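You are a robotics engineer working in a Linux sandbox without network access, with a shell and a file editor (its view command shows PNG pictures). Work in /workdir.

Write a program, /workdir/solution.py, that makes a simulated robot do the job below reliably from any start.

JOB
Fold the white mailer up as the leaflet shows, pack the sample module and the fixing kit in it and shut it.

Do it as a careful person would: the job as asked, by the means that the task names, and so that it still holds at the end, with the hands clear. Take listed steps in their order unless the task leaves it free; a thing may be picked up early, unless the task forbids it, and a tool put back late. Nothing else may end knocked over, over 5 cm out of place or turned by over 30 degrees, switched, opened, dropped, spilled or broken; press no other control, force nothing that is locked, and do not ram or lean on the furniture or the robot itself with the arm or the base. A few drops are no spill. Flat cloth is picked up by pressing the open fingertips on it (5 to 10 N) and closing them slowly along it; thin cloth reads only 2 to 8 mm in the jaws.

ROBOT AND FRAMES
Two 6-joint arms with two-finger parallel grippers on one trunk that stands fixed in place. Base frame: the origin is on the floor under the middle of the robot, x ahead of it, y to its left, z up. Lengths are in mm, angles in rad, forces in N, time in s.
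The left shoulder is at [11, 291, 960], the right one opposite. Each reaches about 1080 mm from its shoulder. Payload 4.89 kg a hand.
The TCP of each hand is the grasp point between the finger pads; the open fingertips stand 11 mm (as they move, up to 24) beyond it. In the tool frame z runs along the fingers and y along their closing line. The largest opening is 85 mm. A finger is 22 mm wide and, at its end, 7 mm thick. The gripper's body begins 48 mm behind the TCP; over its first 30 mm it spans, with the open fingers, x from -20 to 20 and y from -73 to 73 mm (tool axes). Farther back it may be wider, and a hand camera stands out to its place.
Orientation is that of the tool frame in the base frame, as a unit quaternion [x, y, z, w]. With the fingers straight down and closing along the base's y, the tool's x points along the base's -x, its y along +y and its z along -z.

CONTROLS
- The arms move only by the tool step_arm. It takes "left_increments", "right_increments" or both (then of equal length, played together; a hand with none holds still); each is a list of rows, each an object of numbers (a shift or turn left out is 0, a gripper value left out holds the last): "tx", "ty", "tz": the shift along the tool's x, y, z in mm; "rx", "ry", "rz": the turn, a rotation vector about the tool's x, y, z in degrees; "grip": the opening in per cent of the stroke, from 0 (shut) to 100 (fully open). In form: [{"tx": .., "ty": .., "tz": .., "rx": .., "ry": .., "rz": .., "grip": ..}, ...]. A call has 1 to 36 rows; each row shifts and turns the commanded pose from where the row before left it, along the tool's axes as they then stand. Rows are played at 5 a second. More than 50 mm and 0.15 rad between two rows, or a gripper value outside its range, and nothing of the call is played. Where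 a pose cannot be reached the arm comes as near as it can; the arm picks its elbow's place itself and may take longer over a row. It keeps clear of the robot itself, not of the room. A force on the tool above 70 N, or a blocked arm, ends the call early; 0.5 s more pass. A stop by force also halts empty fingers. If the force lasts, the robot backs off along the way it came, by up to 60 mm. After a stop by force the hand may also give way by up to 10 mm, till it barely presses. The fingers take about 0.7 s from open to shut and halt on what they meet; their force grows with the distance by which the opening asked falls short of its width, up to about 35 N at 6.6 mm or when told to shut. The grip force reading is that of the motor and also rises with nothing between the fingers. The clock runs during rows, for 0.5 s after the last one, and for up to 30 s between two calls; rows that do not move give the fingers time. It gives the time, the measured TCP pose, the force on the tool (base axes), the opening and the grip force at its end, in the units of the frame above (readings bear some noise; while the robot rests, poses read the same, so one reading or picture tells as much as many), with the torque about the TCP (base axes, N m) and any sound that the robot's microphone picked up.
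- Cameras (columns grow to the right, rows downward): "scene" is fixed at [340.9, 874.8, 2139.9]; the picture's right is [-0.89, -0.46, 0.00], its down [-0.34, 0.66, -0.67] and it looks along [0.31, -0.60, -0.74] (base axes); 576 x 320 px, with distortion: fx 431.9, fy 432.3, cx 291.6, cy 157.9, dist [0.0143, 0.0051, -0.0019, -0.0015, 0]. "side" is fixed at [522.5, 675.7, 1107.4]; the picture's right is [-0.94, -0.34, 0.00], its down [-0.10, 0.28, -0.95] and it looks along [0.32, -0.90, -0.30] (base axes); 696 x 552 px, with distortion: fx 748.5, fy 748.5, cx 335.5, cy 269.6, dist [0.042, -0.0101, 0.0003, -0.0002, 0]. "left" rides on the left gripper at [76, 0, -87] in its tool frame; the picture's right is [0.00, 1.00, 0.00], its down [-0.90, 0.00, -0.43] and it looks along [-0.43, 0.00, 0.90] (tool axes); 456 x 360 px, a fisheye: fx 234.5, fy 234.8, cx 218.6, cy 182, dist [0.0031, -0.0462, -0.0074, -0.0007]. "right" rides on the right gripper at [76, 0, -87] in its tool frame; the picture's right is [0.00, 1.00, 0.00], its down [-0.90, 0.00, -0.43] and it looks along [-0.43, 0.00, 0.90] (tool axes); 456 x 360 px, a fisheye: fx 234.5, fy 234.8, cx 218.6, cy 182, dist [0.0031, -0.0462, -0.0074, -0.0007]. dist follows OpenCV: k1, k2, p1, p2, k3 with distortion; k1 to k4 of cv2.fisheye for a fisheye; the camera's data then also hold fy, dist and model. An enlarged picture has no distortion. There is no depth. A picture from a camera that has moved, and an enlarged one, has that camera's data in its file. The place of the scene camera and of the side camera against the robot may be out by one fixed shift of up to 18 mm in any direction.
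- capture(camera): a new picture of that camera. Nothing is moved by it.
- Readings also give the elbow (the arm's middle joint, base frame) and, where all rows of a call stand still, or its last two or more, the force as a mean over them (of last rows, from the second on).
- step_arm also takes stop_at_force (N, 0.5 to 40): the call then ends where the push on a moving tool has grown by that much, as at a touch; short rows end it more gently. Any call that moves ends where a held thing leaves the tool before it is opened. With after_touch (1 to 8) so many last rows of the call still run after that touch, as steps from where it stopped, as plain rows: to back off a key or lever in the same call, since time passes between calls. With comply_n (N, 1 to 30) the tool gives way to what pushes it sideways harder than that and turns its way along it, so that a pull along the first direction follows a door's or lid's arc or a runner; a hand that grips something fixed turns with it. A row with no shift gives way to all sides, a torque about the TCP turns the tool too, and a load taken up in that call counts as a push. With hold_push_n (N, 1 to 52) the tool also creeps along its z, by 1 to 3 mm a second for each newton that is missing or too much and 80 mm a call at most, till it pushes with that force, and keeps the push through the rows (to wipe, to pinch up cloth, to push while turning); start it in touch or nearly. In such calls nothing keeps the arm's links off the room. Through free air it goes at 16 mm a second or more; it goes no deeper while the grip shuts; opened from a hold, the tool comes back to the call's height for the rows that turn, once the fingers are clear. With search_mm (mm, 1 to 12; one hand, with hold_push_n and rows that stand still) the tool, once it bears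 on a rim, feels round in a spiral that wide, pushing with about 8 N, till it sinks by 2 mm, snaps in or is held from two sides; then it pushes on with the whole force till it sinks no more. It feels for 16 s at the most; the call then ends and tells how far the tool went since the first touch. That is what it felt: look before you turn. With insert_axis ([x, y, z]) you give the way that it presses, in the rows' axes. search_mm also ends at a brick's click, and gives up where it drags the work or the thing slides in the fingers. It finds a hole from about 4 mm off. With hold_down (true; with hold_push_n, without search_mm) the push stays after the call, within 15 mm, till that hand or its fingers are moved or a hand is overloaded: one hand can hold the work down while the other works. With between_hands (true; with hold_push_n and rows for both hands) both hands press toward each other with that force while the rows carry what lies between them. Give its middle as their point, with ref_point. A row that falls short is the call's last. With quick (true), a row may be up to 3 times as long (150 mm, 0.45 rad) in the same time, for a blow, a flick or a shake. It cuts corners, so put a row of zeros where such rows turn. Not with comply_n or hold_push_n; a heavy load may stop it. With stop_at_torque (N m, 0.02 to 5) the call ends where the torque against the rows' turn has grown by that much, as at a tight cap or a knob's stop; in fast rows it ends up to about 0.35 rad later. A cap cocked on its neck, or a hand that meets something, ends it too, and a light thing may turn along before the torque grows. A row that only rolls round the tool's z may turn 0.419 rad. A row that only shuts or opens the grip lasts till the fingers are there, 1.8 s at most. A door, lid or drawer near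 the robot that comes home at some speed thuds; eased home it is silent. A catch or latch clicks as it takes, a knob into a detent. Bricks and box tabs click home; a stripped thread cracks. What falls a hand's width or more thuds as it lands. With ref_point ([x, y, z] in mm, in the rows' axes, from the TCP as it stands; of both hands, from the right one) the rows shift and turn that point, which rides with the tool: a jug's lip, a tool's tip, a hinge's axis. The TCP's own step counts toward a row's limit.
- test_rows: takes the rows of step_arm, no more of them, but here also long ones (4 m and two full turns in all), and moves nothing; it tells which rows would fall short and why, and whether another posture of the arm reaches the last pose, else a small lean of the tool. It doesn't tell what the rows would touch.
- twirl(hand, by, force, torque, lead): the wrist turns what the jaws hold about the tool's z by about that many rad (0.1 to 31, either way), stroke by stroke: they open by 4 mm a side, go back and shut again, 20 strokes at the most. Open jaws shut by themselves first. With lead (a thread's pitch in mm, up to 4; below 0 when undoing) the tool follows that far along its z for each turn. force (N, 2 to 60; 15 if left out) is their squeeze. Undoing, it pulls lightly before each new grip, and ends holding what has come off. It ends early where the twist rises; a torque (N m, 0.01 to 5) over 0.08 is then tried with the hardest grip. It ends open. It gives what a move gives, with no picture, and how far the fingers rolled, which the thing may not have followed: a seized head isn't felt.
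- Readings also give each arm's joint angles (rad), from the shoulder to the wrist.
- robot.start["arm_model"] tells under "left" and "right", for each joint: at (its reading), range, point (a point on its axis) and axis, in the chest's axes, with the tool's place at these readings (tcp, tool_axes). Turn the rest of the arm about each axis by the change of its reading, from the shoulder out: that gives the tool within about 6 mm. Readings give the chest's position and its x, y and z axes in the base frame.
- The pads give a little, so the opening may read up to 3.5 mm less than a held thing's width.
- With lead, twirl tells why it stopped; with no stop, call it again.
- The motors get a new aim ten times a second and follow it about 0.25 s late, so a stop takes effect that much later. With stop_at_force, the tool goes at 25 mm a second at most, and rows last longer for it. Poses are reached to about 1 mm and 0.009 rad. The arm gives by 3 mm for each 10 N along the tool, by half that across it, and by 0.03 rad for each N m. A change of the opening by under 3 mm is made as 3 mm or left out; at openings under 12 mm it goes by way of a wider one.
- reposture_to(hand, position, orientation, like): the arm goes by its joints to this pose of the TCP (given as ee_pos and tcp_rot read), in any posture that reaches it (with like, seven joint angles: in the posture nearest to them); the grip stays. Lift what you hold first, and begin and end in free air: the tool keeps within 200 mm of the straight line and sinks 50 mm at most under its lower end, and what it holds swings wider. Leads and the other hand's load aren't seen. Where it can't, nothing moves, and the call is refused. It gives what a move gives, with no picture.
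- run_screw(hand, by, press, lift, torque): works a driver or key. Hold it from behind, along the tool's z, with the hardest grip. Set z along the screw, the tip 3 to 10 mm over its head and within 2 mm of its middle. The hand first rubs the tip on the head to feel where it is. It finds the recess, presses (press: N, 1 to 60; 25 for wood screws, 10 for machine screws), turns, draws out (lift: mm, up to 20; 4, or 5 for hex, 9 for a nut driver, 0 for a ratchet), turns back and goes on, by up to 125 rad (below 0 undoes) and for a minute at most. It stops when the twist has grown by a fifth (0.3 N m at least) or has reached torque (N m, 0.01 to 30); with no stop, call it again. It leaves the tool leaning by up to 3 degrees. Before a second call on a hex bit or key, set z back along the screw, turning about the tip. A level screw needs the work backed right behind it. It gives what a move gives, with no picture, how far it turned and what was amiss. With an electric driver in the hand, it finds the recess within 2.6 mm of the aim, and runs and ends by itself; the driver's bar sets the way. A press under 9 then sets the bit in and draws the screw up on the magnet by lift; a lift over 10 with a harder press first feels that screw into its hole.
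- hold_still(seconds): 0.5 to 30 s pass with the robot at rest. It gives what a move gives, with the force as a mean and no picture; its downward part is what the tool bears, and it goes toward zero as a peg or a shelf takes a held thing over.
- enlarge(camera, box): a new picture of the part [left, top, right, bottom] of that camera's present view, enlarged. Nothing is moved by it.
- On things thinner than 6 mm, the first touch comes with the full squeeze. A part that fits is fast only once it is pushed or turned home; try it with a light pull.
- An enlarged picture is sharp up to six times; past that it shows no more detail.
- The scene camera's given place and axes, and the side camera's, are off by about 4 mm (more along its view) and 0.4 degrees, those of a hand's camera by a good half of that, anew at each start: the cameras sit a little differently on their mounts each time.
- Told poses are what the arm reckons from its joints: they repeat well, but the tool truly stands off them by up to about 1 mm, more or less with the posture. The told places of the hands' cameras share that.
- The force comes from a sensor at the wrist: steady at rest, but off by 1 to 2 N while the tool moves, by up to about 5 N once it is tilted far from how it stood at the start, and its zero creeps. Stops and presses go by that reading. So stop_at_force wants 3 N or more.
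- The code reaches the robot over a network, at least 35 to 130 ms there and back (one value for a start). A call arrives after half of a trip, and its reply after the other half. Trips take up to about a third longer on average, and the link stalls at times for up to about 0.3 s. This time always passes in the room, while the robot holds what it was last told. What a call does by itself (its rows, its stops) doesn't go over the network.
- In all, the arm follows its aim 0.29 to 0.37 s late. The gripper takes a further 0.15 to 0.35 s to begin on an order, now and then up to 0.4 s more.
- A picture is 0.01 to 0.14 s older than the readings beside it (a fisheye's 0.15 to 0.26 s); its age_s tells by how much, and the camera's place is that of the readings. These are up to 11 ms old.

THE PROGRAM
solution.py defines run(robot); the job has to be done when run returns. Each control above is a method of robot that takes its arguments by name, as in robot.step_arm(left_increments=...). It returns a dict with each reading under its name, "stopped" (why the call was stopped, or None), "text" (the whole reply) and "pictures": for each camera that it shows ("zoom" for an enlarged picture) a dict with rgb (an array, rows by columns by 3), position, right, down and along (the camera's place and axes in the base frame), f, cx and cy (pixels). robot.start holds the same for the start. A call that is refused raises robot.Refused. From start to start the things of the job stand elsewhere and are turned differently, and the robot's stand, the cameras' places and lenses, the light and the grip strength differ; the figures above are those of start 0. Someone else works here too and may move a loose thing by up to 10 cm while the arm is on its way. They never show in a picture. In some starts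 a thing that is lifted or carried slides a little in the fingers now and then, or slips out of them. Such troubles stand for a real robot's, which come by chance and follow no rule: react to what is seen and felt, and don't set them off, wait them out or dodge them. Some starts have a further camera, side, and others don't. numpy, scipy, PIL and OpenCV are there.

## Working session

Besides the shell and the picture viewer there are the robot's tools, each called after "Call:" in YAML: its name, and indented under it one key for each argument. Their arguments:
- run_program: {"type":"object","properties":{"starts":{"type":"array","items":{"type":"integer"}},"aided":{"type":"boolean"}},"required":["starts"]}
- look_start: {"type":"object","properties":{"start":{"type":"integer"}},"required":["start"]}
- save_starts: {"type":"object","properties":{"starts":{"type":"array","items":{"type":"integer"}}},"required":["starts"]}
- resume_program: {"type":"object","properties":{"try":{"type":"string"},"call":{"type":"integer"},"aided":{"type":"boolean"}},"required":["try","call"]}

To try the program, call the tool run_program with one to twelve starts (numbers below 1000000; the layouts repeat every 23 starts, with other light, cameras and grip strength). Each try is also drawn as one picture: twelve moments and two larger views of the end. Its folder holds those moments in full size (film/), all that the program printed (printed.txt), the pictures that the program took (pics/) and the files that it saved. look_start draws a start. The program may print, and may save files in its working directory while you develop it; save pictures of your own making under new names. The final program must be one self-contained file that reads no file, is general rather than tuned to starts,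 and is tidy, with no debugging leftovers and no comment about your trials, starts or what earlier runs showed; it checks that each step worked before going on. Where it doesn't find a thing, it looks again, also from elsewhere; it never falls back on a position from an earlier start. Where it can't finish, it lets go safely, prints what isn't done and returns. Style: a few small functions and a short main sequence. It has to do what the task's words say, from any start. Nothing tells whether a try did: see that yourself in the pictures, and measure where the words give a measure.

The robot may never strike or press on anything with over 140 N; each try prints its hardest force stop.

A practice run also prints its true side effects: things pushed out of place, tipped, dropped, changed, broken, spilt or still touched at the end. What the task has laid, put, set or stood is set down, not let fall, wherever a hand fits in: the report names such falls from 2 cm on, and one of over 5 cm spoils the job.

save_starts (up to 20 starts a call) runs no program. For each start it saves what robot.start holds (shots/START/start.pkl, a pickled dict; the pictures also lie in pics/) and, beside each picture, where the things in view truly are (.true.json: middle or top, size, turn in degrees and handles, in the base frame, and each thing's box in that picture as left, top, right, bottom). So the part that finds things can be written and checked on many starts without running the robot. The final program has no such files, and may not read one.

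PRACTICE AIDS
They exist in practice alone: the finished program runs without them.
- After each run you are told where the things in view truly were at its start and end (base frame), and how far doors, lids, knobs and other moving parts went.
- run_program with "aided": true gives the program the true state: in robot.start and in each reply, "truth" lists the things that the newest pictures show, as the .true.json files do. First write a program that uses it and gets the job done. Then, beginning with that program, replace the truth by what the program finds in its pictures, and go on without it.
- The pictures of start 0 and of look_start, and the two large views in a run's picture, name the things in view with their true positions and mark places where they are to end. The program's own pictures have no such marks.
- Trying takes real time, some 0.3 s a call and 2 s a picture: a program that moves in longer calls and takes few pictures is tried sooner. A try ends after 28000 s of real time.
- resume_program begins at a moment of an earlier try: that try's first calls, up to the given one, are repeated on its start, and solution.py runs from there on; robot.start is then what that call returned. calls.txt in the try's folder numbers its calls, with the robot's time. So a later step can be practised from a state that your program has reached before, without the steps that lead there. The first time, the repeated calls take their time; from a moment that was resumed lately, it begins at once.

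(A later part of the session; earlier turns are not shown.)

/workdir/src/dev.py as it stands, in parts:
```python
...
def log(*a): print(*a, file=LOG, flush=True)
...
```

```bash
cd /workdir; for s in 0 3 4 13 15 22; do echo "== $s"; grep -E "FIT|CLEAR|^STEP|PRINT" runs/038_start$s/log.txt | sed -E 's/ \{.*//; s/^ +//; s/FIT //; s/share=//; s/ err//; s/STEP (\w+) (\w+) ?(\w*).*/\n[\1 \3]/; s/PRINT Trouble with [^:]*:/!!/; s/\([0-9,;-]*\) //' | tr '\n' '|' | sed 's/||/\n/g' | cut -c1-420; echo; done
```

```text
== 0
|[finding table]|FLAT n=6 0.65 0.4,1.6,-0.5
[putting sample]|item n=1 1.00 0.4,0.2,-0.5|item n=1 1.00 1.1,0.1,-0.5
[putting fixing]|item n=1 1.00 -1.2,0.1,-0.0|item n=1 1.00 -0.7,0.4,-0.3
[raising back]|FLAT n=2 0.70 0.2,2.0,-0.5|FLAT n=1 0.77 0.0,2.1,-0.7|FLAT n=2 0.68 -0.5,1.4,-0.2|FLAT n=1 0.61 -0.4,0.4,-0.5|FLAT n=2 0.71 -0.2,1.9,-0.2|FLAT n=1 0.59 -0.1,0.9,-0.3|FLAT n=2 0.67 0.1,1.4,-0.3|FLAT n=1 0.84 0.6,2.5,-0.3|FLAT n=2 0.68 -0.4,2.6,0.1|FLAT n=1 0.82 0.4,3.6,0.2|FLAT n=2 0.90 -0.5,2.2,-0.1|FLAT n=1 0.95 -0.2,1.7,-0.2|FLAT n=2 0.96 -0.7,2.2,0.2|FLAT n=1 0.99 -1.0,2.4,0.4|FLAT n=2 0.95 -0.4,2.2
[raising front]|BACK_UP n=2 0.56 1.9,1.0,0.2|BACK_UP n=1 0.93 2.6,1.2,0.1|BACK_UP n=2 0.95 -0.3,2.6,-0.5|BACK_UP n=1 0.84 0.1,4.4,-0.1|ENDS_UP n=2 0.87 -0.4,2.1,0.3|CLEAR [11.4 19.4 27.3]
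[setting box]|ENDS_UP n=2 0.85 -0.4,2.2,0.2|ENDS_UP n=1 0.57 -0.9,1.2,0.2
[folding right]|CLEAR [ 5.   7.7 10.6]|CLEAR [10.8 14.  16.4]
[folding left]|CLEAR [10.2 12.9 15.6]|CLEAR [ 7.2 10.3 13.2]
[raising left]|CLEAR [68.4 64.5 63.5]
[raising right]|CLEAR [66.1 62.6 61.6]
[locking right]|!! the side wall's tabs did not click home|!! the side wall's tabs did not click home|!! the side wall's tabs did not click home|PRINT GAVE UP at locking the right wall|

== 3
|[finding table]|FLAT n=6 0.56 0.1,-0.9,0.5
[putting sample]|item n=1 1.00 -0.5,-1.5,0.3|item n=1 1.00 -2.2,-1.6,0.4
[putting fixing]|item n=1 1.00 0.5,0.1,-0.1|item n=1 1.00 0.4,1.7,-0.1
[raising back]|FLAT n=2 0.76 -0.2,-0.6,0.5|FLAT n=1 0.78 0.5,-0.8,0.7|FLAT n=2 0.69 -0.6,-0.4,0.5|FLAT n=1 0.82 -0.1,-0.7,0.7|FLAT n=2 0.78 -0.0,-0.2,0.2|FLAT n=1 0.97 0.3,-0.7,0.4|FLAT n=2 0.99 0.3,0.5,0.3|FLAT n=1 0.93 1.5,-0.9,0.6|BACK_UP n=2 0.71 0.5,-0.5,0.4|CLEAR [26.9 37.1 47.3]
[raising front]|BACK_UP n=2 0.71 0.7,-0.4,0.4|BACK_UP n=1 0.98 1.8,-0.6,0.5|BACK_UP n=2 0.95 -0.0,-1.2,0.1|BACK_UP n=1 0.88 -0.3,-3.2,0.4|ENDS_UP n=2 0.88 -0.0,-1.7,-0.1|CLEAR [12.  20.2 27.5]
[setting box]|ENDS_UP n=2 0.89 -0.0,-1.7,-0.1|ENDS_UP n=1 0.63 0.1,-0.4,0.4
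[folding right]|CLEAR [10.  12.7 15.3]|CLEAR [ 7.5 10.9 13.4]
[folding left]|CLEAR [ 7.8 10.7 13.1]|CLEAR [ 8.5 11.8 15.3]
[raising left]|CLEAR [68.8 64.6 64.3]
[raising right]|CLEAR [66.1 61.9 61. ]
[locking right]
[locking left]|!! the side wall's tabs did not click home|!! the left hand did not get to where it was sent|PRINT Drawing the left hand back: the left hand did not get to where it was sent|!! the left hand did not get to where it was sent|PRINT Drawing the left hand back: the left hand did not get to where it was sent|PRINT GAVE UP at locking the left wall|

== 4
|[finding table]|FLAT n=6 0.65 0.8,-0.4,-0.3
[putting sample]|item n=1 1.00 -0.1,1.6,-0.5|item n=1 1.00 1.0,-0.8,-0.3
[putting fixing]|item n=1 1.00 -0.9,-1.2,0.2|item n=1 1.00 -0.3,-1.6,-0.1
[raising back]|FLAT n=2 0.74 1.2,-0.7,-0.3|FLAT n=1 0.92 1.0,-1.1,-0.3|FLAT n=2 0.78 1.3,0.4,-0.5|FLAT n=1 0.86 1.4,-1.2,-0.3|FLAT n=2 0.91 1.8,-0.8,0.3|FLAT n=1 0.86 1.5,-0.1,0.3|BACK_UP n=2 0.26 140.4,165.3,-36.6|BACK_UP n=2 0.14 103.2,16.3,-57.6|BACK_UP n=2 0.62 3.7,-0.2,-0.5|CLEAR [35.9 50.3 54.3]
[raising front]|BACK_UP n=2 0.59 3.4,-1.5,-0.3|BACK_UP n=1 0.94 3.9,-1.7,-0.4|BACK_UP n=2 0.95 0.7,1.6,-0.3|BACK_UP n=1 0.81 1.3,4.0,0.2|ENDS_UP n=2 0.91 -0.2,0.7,-0.2|CLEAR [ 9.2 17.9 26.7]
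[setting box]|ENDS_UP n=2 0.89 -0.2,0.7,-0.2|ENDS_UP n=1 0.62 -0.2,0.5,0.1
[folding right]|CLEAR [ 4.8  7.4 10.5]|CLEAR [ 9.5 12.6 15.6]
[folding left]|CLEAR [ 7.4 10.1 13.3]|CLEAR [ 7.6 10.6 14.1]
[raising left]|CLEAR [66.  61.8 61.6]
[raising right]|CLEAR [63.4 60.3 58.7]
[locking right]
[locking left]
[leaning lid]
[packing sample]|TRAY n=2 0.74 0.5,0.3,0.2|item n=1 1.00 1.0,-0.2,-0.3|TRAY n=1 0.24 5.8,262.1,-20.3|!! the box has moved|TRAY n=2 0.23 14.5,240.3,-21.1|TRAY n=2 0.16 26.6,278.6,-22.3|TRAY n=2 0.20 15.2,229.7,-21.5|!! the box was not found|TRAY n=2 0.23 14.2,240.9,-21.1|TRAY n=2 0.15 30.1,279.6,-19.3|TRAY n=2 0.21 16.2,226.6,-21.2|!! the box was not found|PRINT GAVE UP at packing the sample module|

== 13
|[finding table]|FLAT n=6 0.61 1.2,2.1,-0.1
[putting sample]|item n=1 1.00 0.7,2.0,0.7|item n=1 1.00 1.8,1.3,0.7
[putting fixing]|item n=1 1.00 1.6,-0.1,0.2
[raising back]|FLAT n=2 0.71 1.4,2.6,-0.0|FLAT n=1 0.85 2.0,2.5,0.1|FLAT n=2 0.99 1.7,2.4,-0.2|FLAT n=1 0.92 3.0,1.2,-0.0|BACK_UP n=2 0.69 2.1,2.9,-0.3|CLEAR [25.8 35.8 45.8]
[raising front]|BACK_UP n=2 0.69 1.9,2.8,-0.3|BACK_UP n=1 0.88 1.3,2.8,-0.4|BACK_UP n=2 0.88 1.7,1.7,-0.0|BACK_UP n=1 0.79 3.2,-0.3,-0.1|ENDS_UP n=2 0.81 2.1,1.3,-0.1|CLEAR [ 6.6 13.8 20.9]
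[setting box]|ENDS_UP n=2 0.81 1.9,1.3,-0.0|ENDS_UP n=1 0.54 -9.2,1.4,3.5|!! the box has moved|ENDS_UP n=2 0.81 0.6,2.2,0.2|ENDS_UP n=1 0.53 -12.8,1.3,4.5|!! the box has moved|ENDS_UP n=2 0.85 0.9,2.2,0.0|ENDS_UP n=1 0.55 -10.1,0.7,3.6|!! the box has moved|PRINT GAVE UP at setting the box square|

== 15
|[finding table]|FLAT n=6 0.65 1.2,-0.5,0.2
[putting sample]|item n=1 1.00 -1.7,1.4,0.3|item n=1 1.00 -2.1,0.5,0.1
[putting fixing]|item n=1 1.00 -0.8,-1.5,-0.4|item n=1 1.00 0.5,-1.2,-0.4
[raising back]|FLAT n=2 0.75 1.5,-0.7,0.2|FLAT n=1 0.88 0.9,-1.4,0.2|FLAT n=2 0.92 0.6,0.1,0.3|FLAT n=1 0.90 0.2,-0.8,0.3|FLAT n=2 0.79 0.6,0.4,0.2|FLAT n=1 0.81 0.8,-0.4,0.3|FLAT n=2 0.80 2.2,-0.9,-0.1|FLAT n=1 0.66 1.6,-0.3,-0.1|BACK_UP n=2 0.56 3.4,-0.2,-0.5|CLEAR [29.9 41.7 53.5]
[raising front]|BACK_UP n=2 0.57 3.1,-0.1,-0.5|BACK_UP n=1 0.90 3.5,-0.5,-0.5|BACK_UP n=2 0.90 0.9,0.4,-0.2|BACK_UP n=1 0.85 2.8,6.5,0.6|ENDS_UP n=2 0.84 0.7,0.8,0.1|CLEAR [16.3 24.  30.6]
[setting box]|ENDS_UP n=2 0.83 0.7,0.7,0.1|ENDS_UP n=1 0.54 -1.8,-1.8,1.4
[folding right]|CLEAR [ 6.4  9.6 12.5]|CLEAR [ 7.1 10.4 13.2]
[folding left]|CLEAR [ 6.9  9.7 12.5]|CLEAR [ 8.  10.7 14. ]
[raising left]|CLEAR [63.8 60.2 58.7]
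[raising right]|CLEAR [62.3 58.2 57.8]
[locking right]|!! the side wall's tabs did not click home
[locking left]
[leaning lid]
[packing sample]|TRAY n=2 0.74 1.2,0.2,-0.1|item n=1 1.00 -1.9,1.4,-0.1|TRAY n=1 0.18 5.0,237.9,-20.4|!! the box has moved|TRAY n=2 0.23 9.7,239.1,-18.2|TRAY n=2 0.11 22.9,276.3,-19.9|TRAY n=2 0.19 11.6,221.1,-18.3|!! the box was not found|TRAY n=2 0.23 9.8,240.1,-18.3|TRAY n=2 0.11 23.4,276.5,-20.0|TRAY n=2 0.19 12.2,221.2,-18.3|!! the box was not found|PRINT GAVE UP at packing the sample module|

== 22
|[finding table]|FLAT n=6 0.59 1.5,-2.0,0.1
[putting sample]|item n=1 1.00 -0.6,-0.2,-0.1|item n=1 1.00 -0.2,-0.4,-0.2
[putting fixing]
[raising back]|FLAT n=2 0.80 2.0,-2.1,0.1|FLAT n=1 0.74 1.0,-3.1,0.4|FLAT n=2 0.67 1.1,-2.2,-0.2|FLAT n=1 0.90 0.1,-3.5,-0.2|FLAT n=2 0.71 0.9,-1.6,0.2|FLAT n=1 0.91 0.6,-3.0,0.4|FLAT n=2 0.70 1.0,-1.9,0.2|FLAT n=1 0.90 0.7,-3.1,0.5|FLAT n=2 0.70 1.0,-1.7,0.2|FLAT n=1 0.90 1.0,-3.0,0.5|!! stopped in row 4 (right hand): the force on the tool passed its limit at 70 N (the readings are from after the stop); the commande
[raising front]|BACK_UP n=2 0.67 4.5,0.7,0.2|BACK_UP n=1 0.98 6.3,1.1,0.3|BACK_UP n=2 0.87 -0.4,-1.7,0.4|BACK_UP n=1 0.81 1.9,-4.7,-0.1|ENDS_UP n=2 0.79 2.4,-1.2,-0.4|CLEAR [ 7.8 17.  23.9]
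[setting box]|ENDS_UP n=2 0.79 1.8,-1.8,0.1|ENDS_UP n=1 0.55 -8.8,-1.1,3.6|!! the box has moved|ENDS_UP n=2 0.84 0.5,-0.7,0.1|ENDS_UP n=1 0.63 1.3,0.1,0.1
[folding right]|CLEAR [ 6.7  9.2 11.9]|CLEAR [ 9.6 12.9 15.7]
[folding left]|CLEAR [ 4.8  7.9 10.7]|CLEAR [ 8.3 11.6 15.1]
[raising left]|CLEAR [65.4 62.3 60.9]
[raising right]|CLEAR [65.5 61.5 61.3]
[locking right]
[locking left]|!! the inner wall has not stayed down|!! the inner wall has not stayed down|!! the inner wall has not stayed down|PRINT GAVE UP at locking the left wall|
```

```bash
cd /workdir; cat > seg.sh <<'E'
#!/bin/bash
# seg.sh run 'from' 'to' [n]
awk -v a="STEP $2" -v b="STEP $3" 'index($0,a)==1{p=1} index($0,b)==1{p=0} p' /workdir/runs/$1/log.txt | sed -E 's/ \{.*//; s/ [0-9]+s / /; s/ +/ /g; s/_side_wall//' | grep -v "pic " | head -${4:-60} | cut -c1-170
E
chmod +x seg.sh; ./seg.sh 038_start0 "locking the right" "zz" 26; ./seg.sh 038_start3 "locking the right" "zz" 50
```

```text
STEP locking the right wall
#292 hold_for:663 l F=0,0,0 w=2.7 z=16 F=90 rfe=85 rbe=88 
#293 hold_for:669 r F=1,-1,-1 w=0.0 z=169 
#294 right_back_wall:721 r F=1,-1,0 w=0.0 z=114 
#295 right_back_wall:722 r F=2,-1,0 w=0.0 z=120 B=92 L=10 lo=40 ro=40 lbe=88 rw=5 
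#296 right_back_wall:723 r F=1,0,-1 w=0.0 z=169 B=89 L=8 lbe=84 
#297 roll:736 r F=1,-1,0 w=0.0 z=54 
#298 roll:737 r F=2,-8,1 w=50.5 z=89 B=83 ro=62 rt=7 ri=7 rfe=88 rw=14 box(708,-58,744;-89,1) 
#299 roll:738 r F=1,-3,2 w=48.6 z=82 B=75 ro=90 rt=42 ri=13 rfe=90 lbe=83 rbe=93 rw=9 box(708,-60,743;-90,1) 
#300 roll:739 r F=1,0,3 w=49.8 z=36 rt=59 ri=78 rbe=94 
#301 roll:740 r F=1,0,1 w=31.5 z=17 rt=51 ri=105 rbe=89 STOP stopped in row 6 (right hand): the held thing left the tool; stopped in row 6 (right hand): the held thing le
#302 roll:740 r F=3,0,2 w=31.5 z=17 
#303 roll:741 r F=1,3,-2 w=20.5 z=18 ri=116 box(707,-62,743;-90,0) 
#304 roll:742 r F=2,3,-4 w=16.3 z=20 rt=53 ri=118 
#305 roll:743 r F=2,-2,-3 w=11.8 z=19 B=77 ri=123 
#306 roll:744 r F=1,2,-1 w=30.0 z=23 rt=41 ri=118 
#307 roll:746 r F=1,-1,0 w=29.6 z=95 L=6 ro=51 rt=31 ri=69 rfe=86 box(707,-60,742;-90,0) 
#308 roll:747 r F=1,0,0 w=0.0 z=95 
#309 roll:748 r F=0,0,1 w=0.0 z=72 ro=49 rt=35 ri=82 
#310 roll:749 r F=-4,1,23 w=0.0 z=70 rbe=93 
#311 roll:750 r F=1,0,-1 w=0.0 z=139 rt=31 ri=69 
PRINT Trouble with locking the right wall: the side wall's tabs did not click home
#312 withdraw:222 r F=0,0,0 w=0.0 z=144 B=78 
#313 withdraw:223 r F=0,0,0 w=0.0 z=270 rbe=88 
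#314 withdraw:224 r F=1,0,0 w=0.0 z=290 
#315 hold_for:663 l F=0,1,0 w=2.7 z=16 
STEP locking the right wall
#212 hold_for:663 l F=0,0,-1 w=2.7 z=15 F=90 B=76 
#213 hold_for:669 r F=1,2,0 w=0.0 z=169 
#214 right_back_wall:721 r F=2,2,0 w=0.0 z=113 rbe=83 
#215 right_back_wall:722 r F=4,2,1 w=0.0 z=119 F=92 B=93 ro=40 lbe=88 rbe=88 rw=7 box(757,-59,743;-90,2) 
#216 right_back_wall:723 r F=2,2,0 w=0.0 z=169 F=90 B=88 L=6 lbe=86 rbe=83 box(757,-59,742;-90,0) 
#217 roll:736 r F=2,2,1 w=0.0 z=54 
#218 roll:737 r F=2,1,2 w=48.1 z=87 B=86 ro=77 rt=3 rfe=88 rbe=88 rw=1 
#219 roll:738 r F=1,-1,1 w=48.1 z=82 ro=90 rt=44 ri=13 rfe=90 rbe=90 
#220 roll:739 r F=0,1,3 w=48.3 z=36 rt=99 ri=30 
#221 roll:740 r F=0,2,2 w=31.5 z=14 ri=58 
#222 roll:741 r F=1,4,-1 w=19.5 z=17 rt=80 ri=89 box(757,-61,742;-90,0) 
#223 roll:742 r F=0,4,-3 w=12.8 z=20 rt=70 ri=106 
#224 roll:743 r F=0,2,-2 w=9.2 z=19 ri=109 
#225 roll:744 r F=0,1,0 w=30.0 z=21 rt=78 ri=102 box(757,-59,742;-90,0) 
#226 roll:746 r F=0,1,0 w=30.0 z=94 
#227 roll:747 r F=0,1,0 w=0.0 z=94 
#228 roll:748 r F=0,0,1 w=0.0 z=71 
#229 roll:749 r F=-6,2,21 w=0.0 z=67 rt=94 ri=86 heard: click, click
#230 roll:750 r F=1,1,0 w=0.0 z=140 B=88 
STEP locking the left wall
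#231 take_front_wall:634 r F=1,1,1 w=60.1 z=76 
#232 take_front_wall:635 r F=0,2,1 w=60.1 z=22 
#233 take_front_wall:636 r F=-1,1,1 w=3.1 z=15 
#234 let_go:643 l F=-1,0,-1 w=44.1 z=18 
#235 let_go:644 l F=-2,-3,-4 w=0.0 z=209 
#236 hold_for:669 l F=-1,-3,-4 w=0.0 z=170 
#237 roll:736 l F=-1,-4,-5 w=0.0 z=54 
#238 roll:737 l F=-2,3,-3 w=50.8 z=90 lo=65 lt=5 li=6 lfe=88 lw=24 box(759,-63,742;-91,1) 
#239 roll:738 l F=-4,2,2 w=51.2 z=85 lo=84 lt=24 li=13 lbe=89 lw=139 
#240 roll:739 l F=-3,7,19 w=50.8 z=47 lo=90 lt=89 li=11 lfe=90 lw=137 box(759,-61,742;-91,0) 
#241 roll:740 l F=0,0,25 w=44.7 z=30 lt=99 li=62 
#242 roll:741 l F=2,-13,16 w=44.7 z=30 li=64 lw=136 box(759,-59,742;-91,0) 
#243 roll:742 l F=0,-14,8 w=44.7 z=30 box(758,-57,742;-90,0) 
#244 roll:743 l F=-2,-13,12 w=44.7 z=30 
#245 roll:744 l F=0,-10,10 w=44.7 z=30 
#246 roll:746 l F=0,1,0 w=30.9 z=95 lo=69 lt=66 li=38 lfe=88 lbe=87 lw=98 box(758,-58,745;-90,2) STOP stopped in row 2 (left hand): the held thing left the tool; stopped 
#247 roll:746 l F=0,0,0 w=30.9 z=95 
#248 roll:747 l F=0,0,0 w=0.0 z=95 lo=66 lw=85 
#249 roll:748 l F=-1,1,2 w=0.0 z=72 lo=64 lt=72 li=41 lw=82 
#250 roll:749 l F=-6,4,23 w=0.0 z=66 lt=70 li=44 lfe=91 lbe=93 lw=84 box(758,-59,742;-90,0) 
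#251 roll:750 l F=0,1,0 w=0.0 z=139 L=-2 li=40 lfe=87 lw=78 box(758,-58,746;-90,2) 
PRINT Trouble with locking the left wall: the side wall's tabs did not click home
#252 withdraw:222 l F=0,1,0 w=0.0 z=144 
#253 withdraw:223 l F=-1,1,0 w=0.0 z=270 
#254 withdraw:224 l F=0,1,0 w=0.0 z=290 lbe=86 
#255 hold_for:663 r F=0,2,0 w=2.7 z=16 
#256 hold_for:669 l F=-2,-2,-5 w=0.0 z=170 
#257 roll:736 l F=-2,-3,-5 w=0.0 z=55 lo=60 
#258 roll:737 l F=-2,-3,-5 w=47.7 z=89 rt=93 
```

```bash
cd /workdir; ./seg.sh 038_start4 "locking the right" "leaning" 50;  ./seg.sh 038_start15 "locking the right" "leaning" 66 | tail -60; ./seg.sh 038_start22 "locking the left" "zz" 22
```

```text
STEP locking the right wall
#212 hold_for:663 l F=0,0,0 w=2.7 z=14 F=90 
#213 hold_for:669 r F=0,-1,0 w=0.0 z=168 
#214 right_back_wall:721 r F=0,-1,1 w=0.0 z=114 rbe=87 
#215 right_back_wall:722 r F=2,-1,2 w=0.0 z=119 F=92 B=93 ro=41 rfe=87 lbe=88 rw=10 
#216 right_back_wall:723 r F=0,-1,0 w=0.0 z=168 F=90 B=87 rfe=86 lbe=84 
#217 roll:736 r F=0,0,1 w=0.0 z=54 
#218 roll:737 r F=0,-2,1 w=48.3 z=88 ro=78 rt=3 rfe=89 rw=1 
#219 roll:738 r F=-1,-3,2 w=48.3 z=81 ro=90 rt=46 ri=12 rbe=90 
#220 roll:739 r F=0,0,3 w=48.3 z=36 rt=99 ri=28 box(706,-60,741;-90,0) 
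#221 roll:740 r F=0,-1,3 w=30.9 z=15 ri=58 
#222 roll:741 r F=0,1,-1 w=20.1 z=18 rt=81 ri=87 
#223 roll:742 r F=0,1,-3 w=14.1 z=20 rt=71 ri=104 box(706,-61,743;-90,1) 
#224 roll:743 r F=0,-3,-1 w=9.6 z=19 rt=76 box(706,-59,742;-90,0) 
#225 roll:744 r F=0,-1,0 w=30.0 z=21 rt=79 ri=100 
#226 roll:746 r F=-1,0,0 w=30.0 z=94 
#227 roll:747 r F=0,0,0 w=0.0 z=94 
#228 roll:748 r F=0,0,0 w=0.0 z=72 
#229 roll:749 r F=-6,0,22 w=0.0 z=66 rt=95 ri=86 heard: click, click
#230 roll:750 r F=0,-1,0 w=0.0 z=140 
STEP locking the left wall
#231 take_front_wall:634 r F=0,-1,1 w=60.3 z=76 
#232 take_front_wall:635 r F=0,-1,1 w=60.3 z=22 
#233 take_front_wall:636 r F=-1,-1,1 w=2.7 z=15 
#234 let_go:643 l F=0,0,0 w=44.1 z=17 
#235 let_go:644 l F=1,1,-1 w=0.0 z=209 
#236 hold_for:669 l F=1,1,0 w=0.0 z=170 
#237 roll:736 l F=1,1,0 w=0.0 z=55 
#238 roll:737 l F=1,1,1 w=48.0 z=87 lo=78 lt=3 li=3 lbe=88 
#239 roll:738 l F=1,3,1 w=48.0 z=82 lo=90 lt=46 li=12 lfe=90 lbe=90 
#240 roll:739 l F=0,0,2 w=48.0 z=36 lt=99 li=29 
#241 roll:740 l F=0,-1,2 w=31.5 z=14 li=57 
#242 roll:741 l F=0,-4,-1 w=19.5 z=17 lt=80 li=89 
#243 roll:742 l F=0,-2,-4 w=13.5 z=20 lt=70 li=105 
#244 roll:743 l F=0,0,0 w=11.1 z=19 lt=77 li=102 
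#245 roll:744 l F=0,0,0 w=29.7 z=21 lt=80 li=99 
#246 roll:746 l F=0,0,0 w=29.7 z=94 
#247 roll:747 l F=0,0,-1 w=0.0 z=94 
#248 roll:748 l F=0,0,0 w=0.0 z=72 heard: click, click
#249 roll:749 l F=-6,1,24 w=0.0 z=66 lt=94 li=86 
#250 roll:750 l F=0,0,0 w=0.0 z=138 B=89 
#219 right_back_wall:723 r F=0,0,0 w=0.0 z=170 F=90 B=87 lfe=86 lbe=84 rbe=84 box(710,-61,742;-90,0) 
#220 roll:736 r F=0,1,1 w=0.0 z=55 
#221 roll:737 r F=0,0,1 w=48.2 z=89 ro=79 rt=3 ri=3 rbe=88 rw=1 
#222 roll:738 r F=0,-2,2 w=48.2 z=83 ro=90 rt=46 ri=12 rfe=90 rbe=90 
#223 roll:739 r F=0,0,3 w=48.2 z=37 rt=99 ri=27 
#224 roll:740 r F=0,-3,4 w=31.7 z=17 ri=56 
#225 roll:741 r F=0,-2,0 w=21.2 z=20 rt=84 ri=82 
#226 roll:742 r F=0,-3,-2 w=14.0 z=22 rt=71 ri=104 
#227 roll:743 r F=1,-5,-1 w=10.4 z=21 rt=69 ri=110 box(710,-59,742;-89,0) 
#228 roll:744 r F=0,0,0 w=29.5 z=23 box(710,-61,742;-90,0) 
#229 roll:746 r F=0,0,0 w=29.5 z=96 
#230 roll:747 r F=0,0,0 w=0.0 z=96 
#231 roll:748 r F=0,0,0 w=0.0 z=73 
#232 roll:749 r F=-5,1,22 w=0.0 z=68 
#233 roll:750 r F=0,0,0 w=0.0 z=139 
PRINT Trouble with locking the right wall: the side wall's tabs did not click home
#234 withdraw:222 r F=0,0,0 w=0.0 z=145 
#235 withdraw:223 r F=0,0,0 w=0.0 z=270 
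#236 withdraw:224 r F=0,0,0 w=0.0 z=290 
#237 hold_for:663 l F=0,0,0 w=2.9 z=16 
#238 hold_for:669 r F=0,1,1 w=0.0 z=170 
#239 right_back_wall:721 r F=0,1,1 w=0.0 z=115 
#240 right_back_wall:722 r F=3,0,1 w=0.0 z=120 B=91 lbe=87 rw=13 box(708,-62,743;-91,2) 
#241 right_back_wall:723 r F=0,1,1 w=0.0 z=170 box(710,-61,742;-90,0) 
#242 roll:736 r F=0,1,1 w=0.0 z=55 
#243 roll:737 r F=0,1,1 w=47.9 z=89 ri=108 rw=1 
#244 roll:738 r F=0,0,1 w=47.9 z=82 
#245 roll:739 r F=0,0,0 w=47.9 z=36 
#246 roll:740 r F=1,-2,2 w=29.9 z=16 B=89 rt=74 ri=84 lbe=84 
#247 roll:741 r F=0,0,1 w=18.7 z=19 ri=104 STOP stopped in row 3 (right hand): the held thing left the tool; stopped in row 3 (right hand): the held thing left the tool; 
#248 roll:741 r F=0,-1,1 w=17.3 z=19 rt=75 
#249 roll:742 r F=0,0,-1 w=13.0 z=22 
#250 roll:743 r F=-1,-3,1 w=9.7 z=21 rt=78 
#251 roll:744 r F=0,0,0 w=29.9 z=22 ri=101 
#252 roll:746 r F=0,0,0 w=29.9 z=95 
#253 roll:747 r F=0,0,0 w=0.0 z=95 
#254 roll:748 r F=0,-1,1 w=0.0 z=73 
#255 roll:749 r F=-5,0,21 w=0.0 z=67 rt=95 ri=86 heard: click, click
#256 roll:750 r F=0,0,0 w=0.0 z=140 
STEP locking the left wall
#257 take_front_wall:634 r F=0,0,0 w=60.1 z=76 
#258 take_front_wall:635 r F=0,0,0 w=60.1 z=22 
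#259 take_front_wall:636 r F=2,-1,0 w=2.9 z=15 
#260 let_go:643 l F=0,0,-1 w=43.9 z=19 
#261 let_go:644 l F=-1,-1,-1 w=0.0 z=211 
#262 hold_for:669 l F=-1,-1,-1 w=0.0 z=171 
#263 roll:736 l F=-1,-2,-1 w=0.0 z=55 
#264 roll:737 l F=-1,-1,0 w=47.9 z=89 lo=77 lt=3 li=3 lfe=89 lbe=88 
#265 roll:738 l F=0,1,0 w=47.9 z=83 lo=90 lt=43 li=13 lbe=90 box(709,-63,742;-91,0) 
#266 roll:739 l F=0,0,2 w=47.9 z=38 lt=100 li=29 
#267 roll:740 l F=0,-1,1 w=31.0 z=17 li=59 
#268 roll:741 l F=-1,-6,2 w=19.4 z=21 lt=83 li=85 box(709,-60,742;-90,0) 
#269 roll:742 l F=-2,-4,-2 w=14.0 z=23 lt=72 li=102 
#270 roll:743 l F=0,-3,2 w=9.4 z=22 li=110 
#271 roll:744 l F=0,0,-1 w=29.9 z=23 lt=79 li=101 box(709,-62,742;-90,0) 
#272 roll:746 l F=0,0,0 w=29.9 z=96 
#273 roll:747 l F=-1,0,0 w=0.0 z=96 
#274 roll:748 l F=0,1,0 w=0.0 z=73 
#275 roll:749 l F=-6,0,22 w=0.0 z=67 lt=91 li=89 heard: click, click
#276 roll:750 l F=0,0,-1 w=0.0 z=139 
STEP locking the left wall
#290 take_front_wall:634 r F=0,1,0 w=60.8 z=77 
#291 take_front_wall:635 r F=0,1,0 w=60.8 z=22 
#292 take_front_wall:636 r F=0,1,0 w=2.8 z=15 
#293 let_go:643 l F=0,0,0 w=44.0 z=18 
#294 let_go:644 l F=-1,2,-1 w=0.0 z=209 
#295 hold_for:669 l F=-1,2,1 w=0.0 z=169 
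#296 roll:736 l F=-1,2,1 w=0.0 z=54 
#297 roll:737 l F=0,6,2 w=48.0 z=89 lo=77 lt=5 li=4 lfe=88 lbe=87 lw=60 
#298 roll:738 l F=-2,4,2 w=50.4 z=84 lo=90 lt=30 li=13 lfe=90 lbe=90 lw=164 box(708,-61,742;-91,0) 
#299 roll:739 l F=-4,6,21 w=48.8 z=48 lt=99 li=16 lw=150 
#300 roll:740 l F=-1,2,0 w=29.6 z=18 li=58 lw=146 STOP stopped in row 6 (left hand): the held thing left the tool; stopped in row 6 (left hand): the held thing left the t
#301 roll:740 l F=-1,-1,1 w=32.4 z=16 lw=141 
#302 roll:741 l F=-2,-3,-2 w=19.2 z=18 lt=79 li=90 lw=130 box(708,-59,743;-90,1) 
#303 roll:742 l F=-2,0,-4 w=9.6 z=21 lt=71 li=110 lw=123 
#304 roll:743 l F=-2,1,1 w=9.6 z=21 lt=81 li=100 lw=125 box(708,-61,742;-91,0) heard: click, click
#305 roll:744 l F=-1,2,0 w=30.0 z=22 lw=127 
#306 roll:746 l F=0,0,-1 w=30.0 z=95 lw=117 
#307 roll:747 l F=-2,0,0 w=0.0 z=95 lw=101 
#308 roll:748 l F=-2,1,2 w=0.0 z=83 STOP stopped in row 1 (left hand): the force on the tool changed 
PRINT Trouble with locking the left wall: the inner wall has not stayed down
#309 withdraw:222 l F=-1,0,-1 w=0.0 z=88 
```

```bash
cd /workdir && ls && wc -l src/* && cat mk.sh
```

```text
exp
fake.py
ids.py
lib.py
mk.sh
model.py
pics
runs
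seg.sh
shots
solution.py
src
src_ok037
start0
tmp
  224 src/a_base.py
  177 src/b_see.py
   94 src/d_push.py
   71 src/dev.py
  257 src/e_fold.py
  114 src/f_pack.py
   91 src/g_lid.py
   60 src/h_main.py
 1088 total
#!/bin/bash
# mk.sh final | mk.sh FIRST LAST [run folder to take the state from]
cd /workdir
if [ "$1" = final ]; then cat src/[a-z]_*.py > solution.py
else cat src/[a-z]_*.py src/dev.py > solution.py
python3 - "$@" <<'P'
import sys, json
first, last = int(sys.argv[1]), int(sys.argv[2]); state = None
if len(sys.argv) > 3:
    src = open('solution.py').read(); import re
    names = re.findall(r'^    \("([^"]+)", \w+', src.split('STEPS = [')[1].split('\n]')[0], re.M)
    line = [l for l in open(f'runs/{sys.argv[3]}/log.txt') if l.startswith('STEP ' + names[first] + ' {')][0]
    state = json.loads(line[line.index('{'):]); print('resume at call', state['call'], names[first])
open('solution.py', 'a').write(f'def run(robot): run_steps(robot, {first}, {last}, {state!r})\n')
P
fi
python3 -c "import ast;ast.parse(open('solution.py').read())"
```

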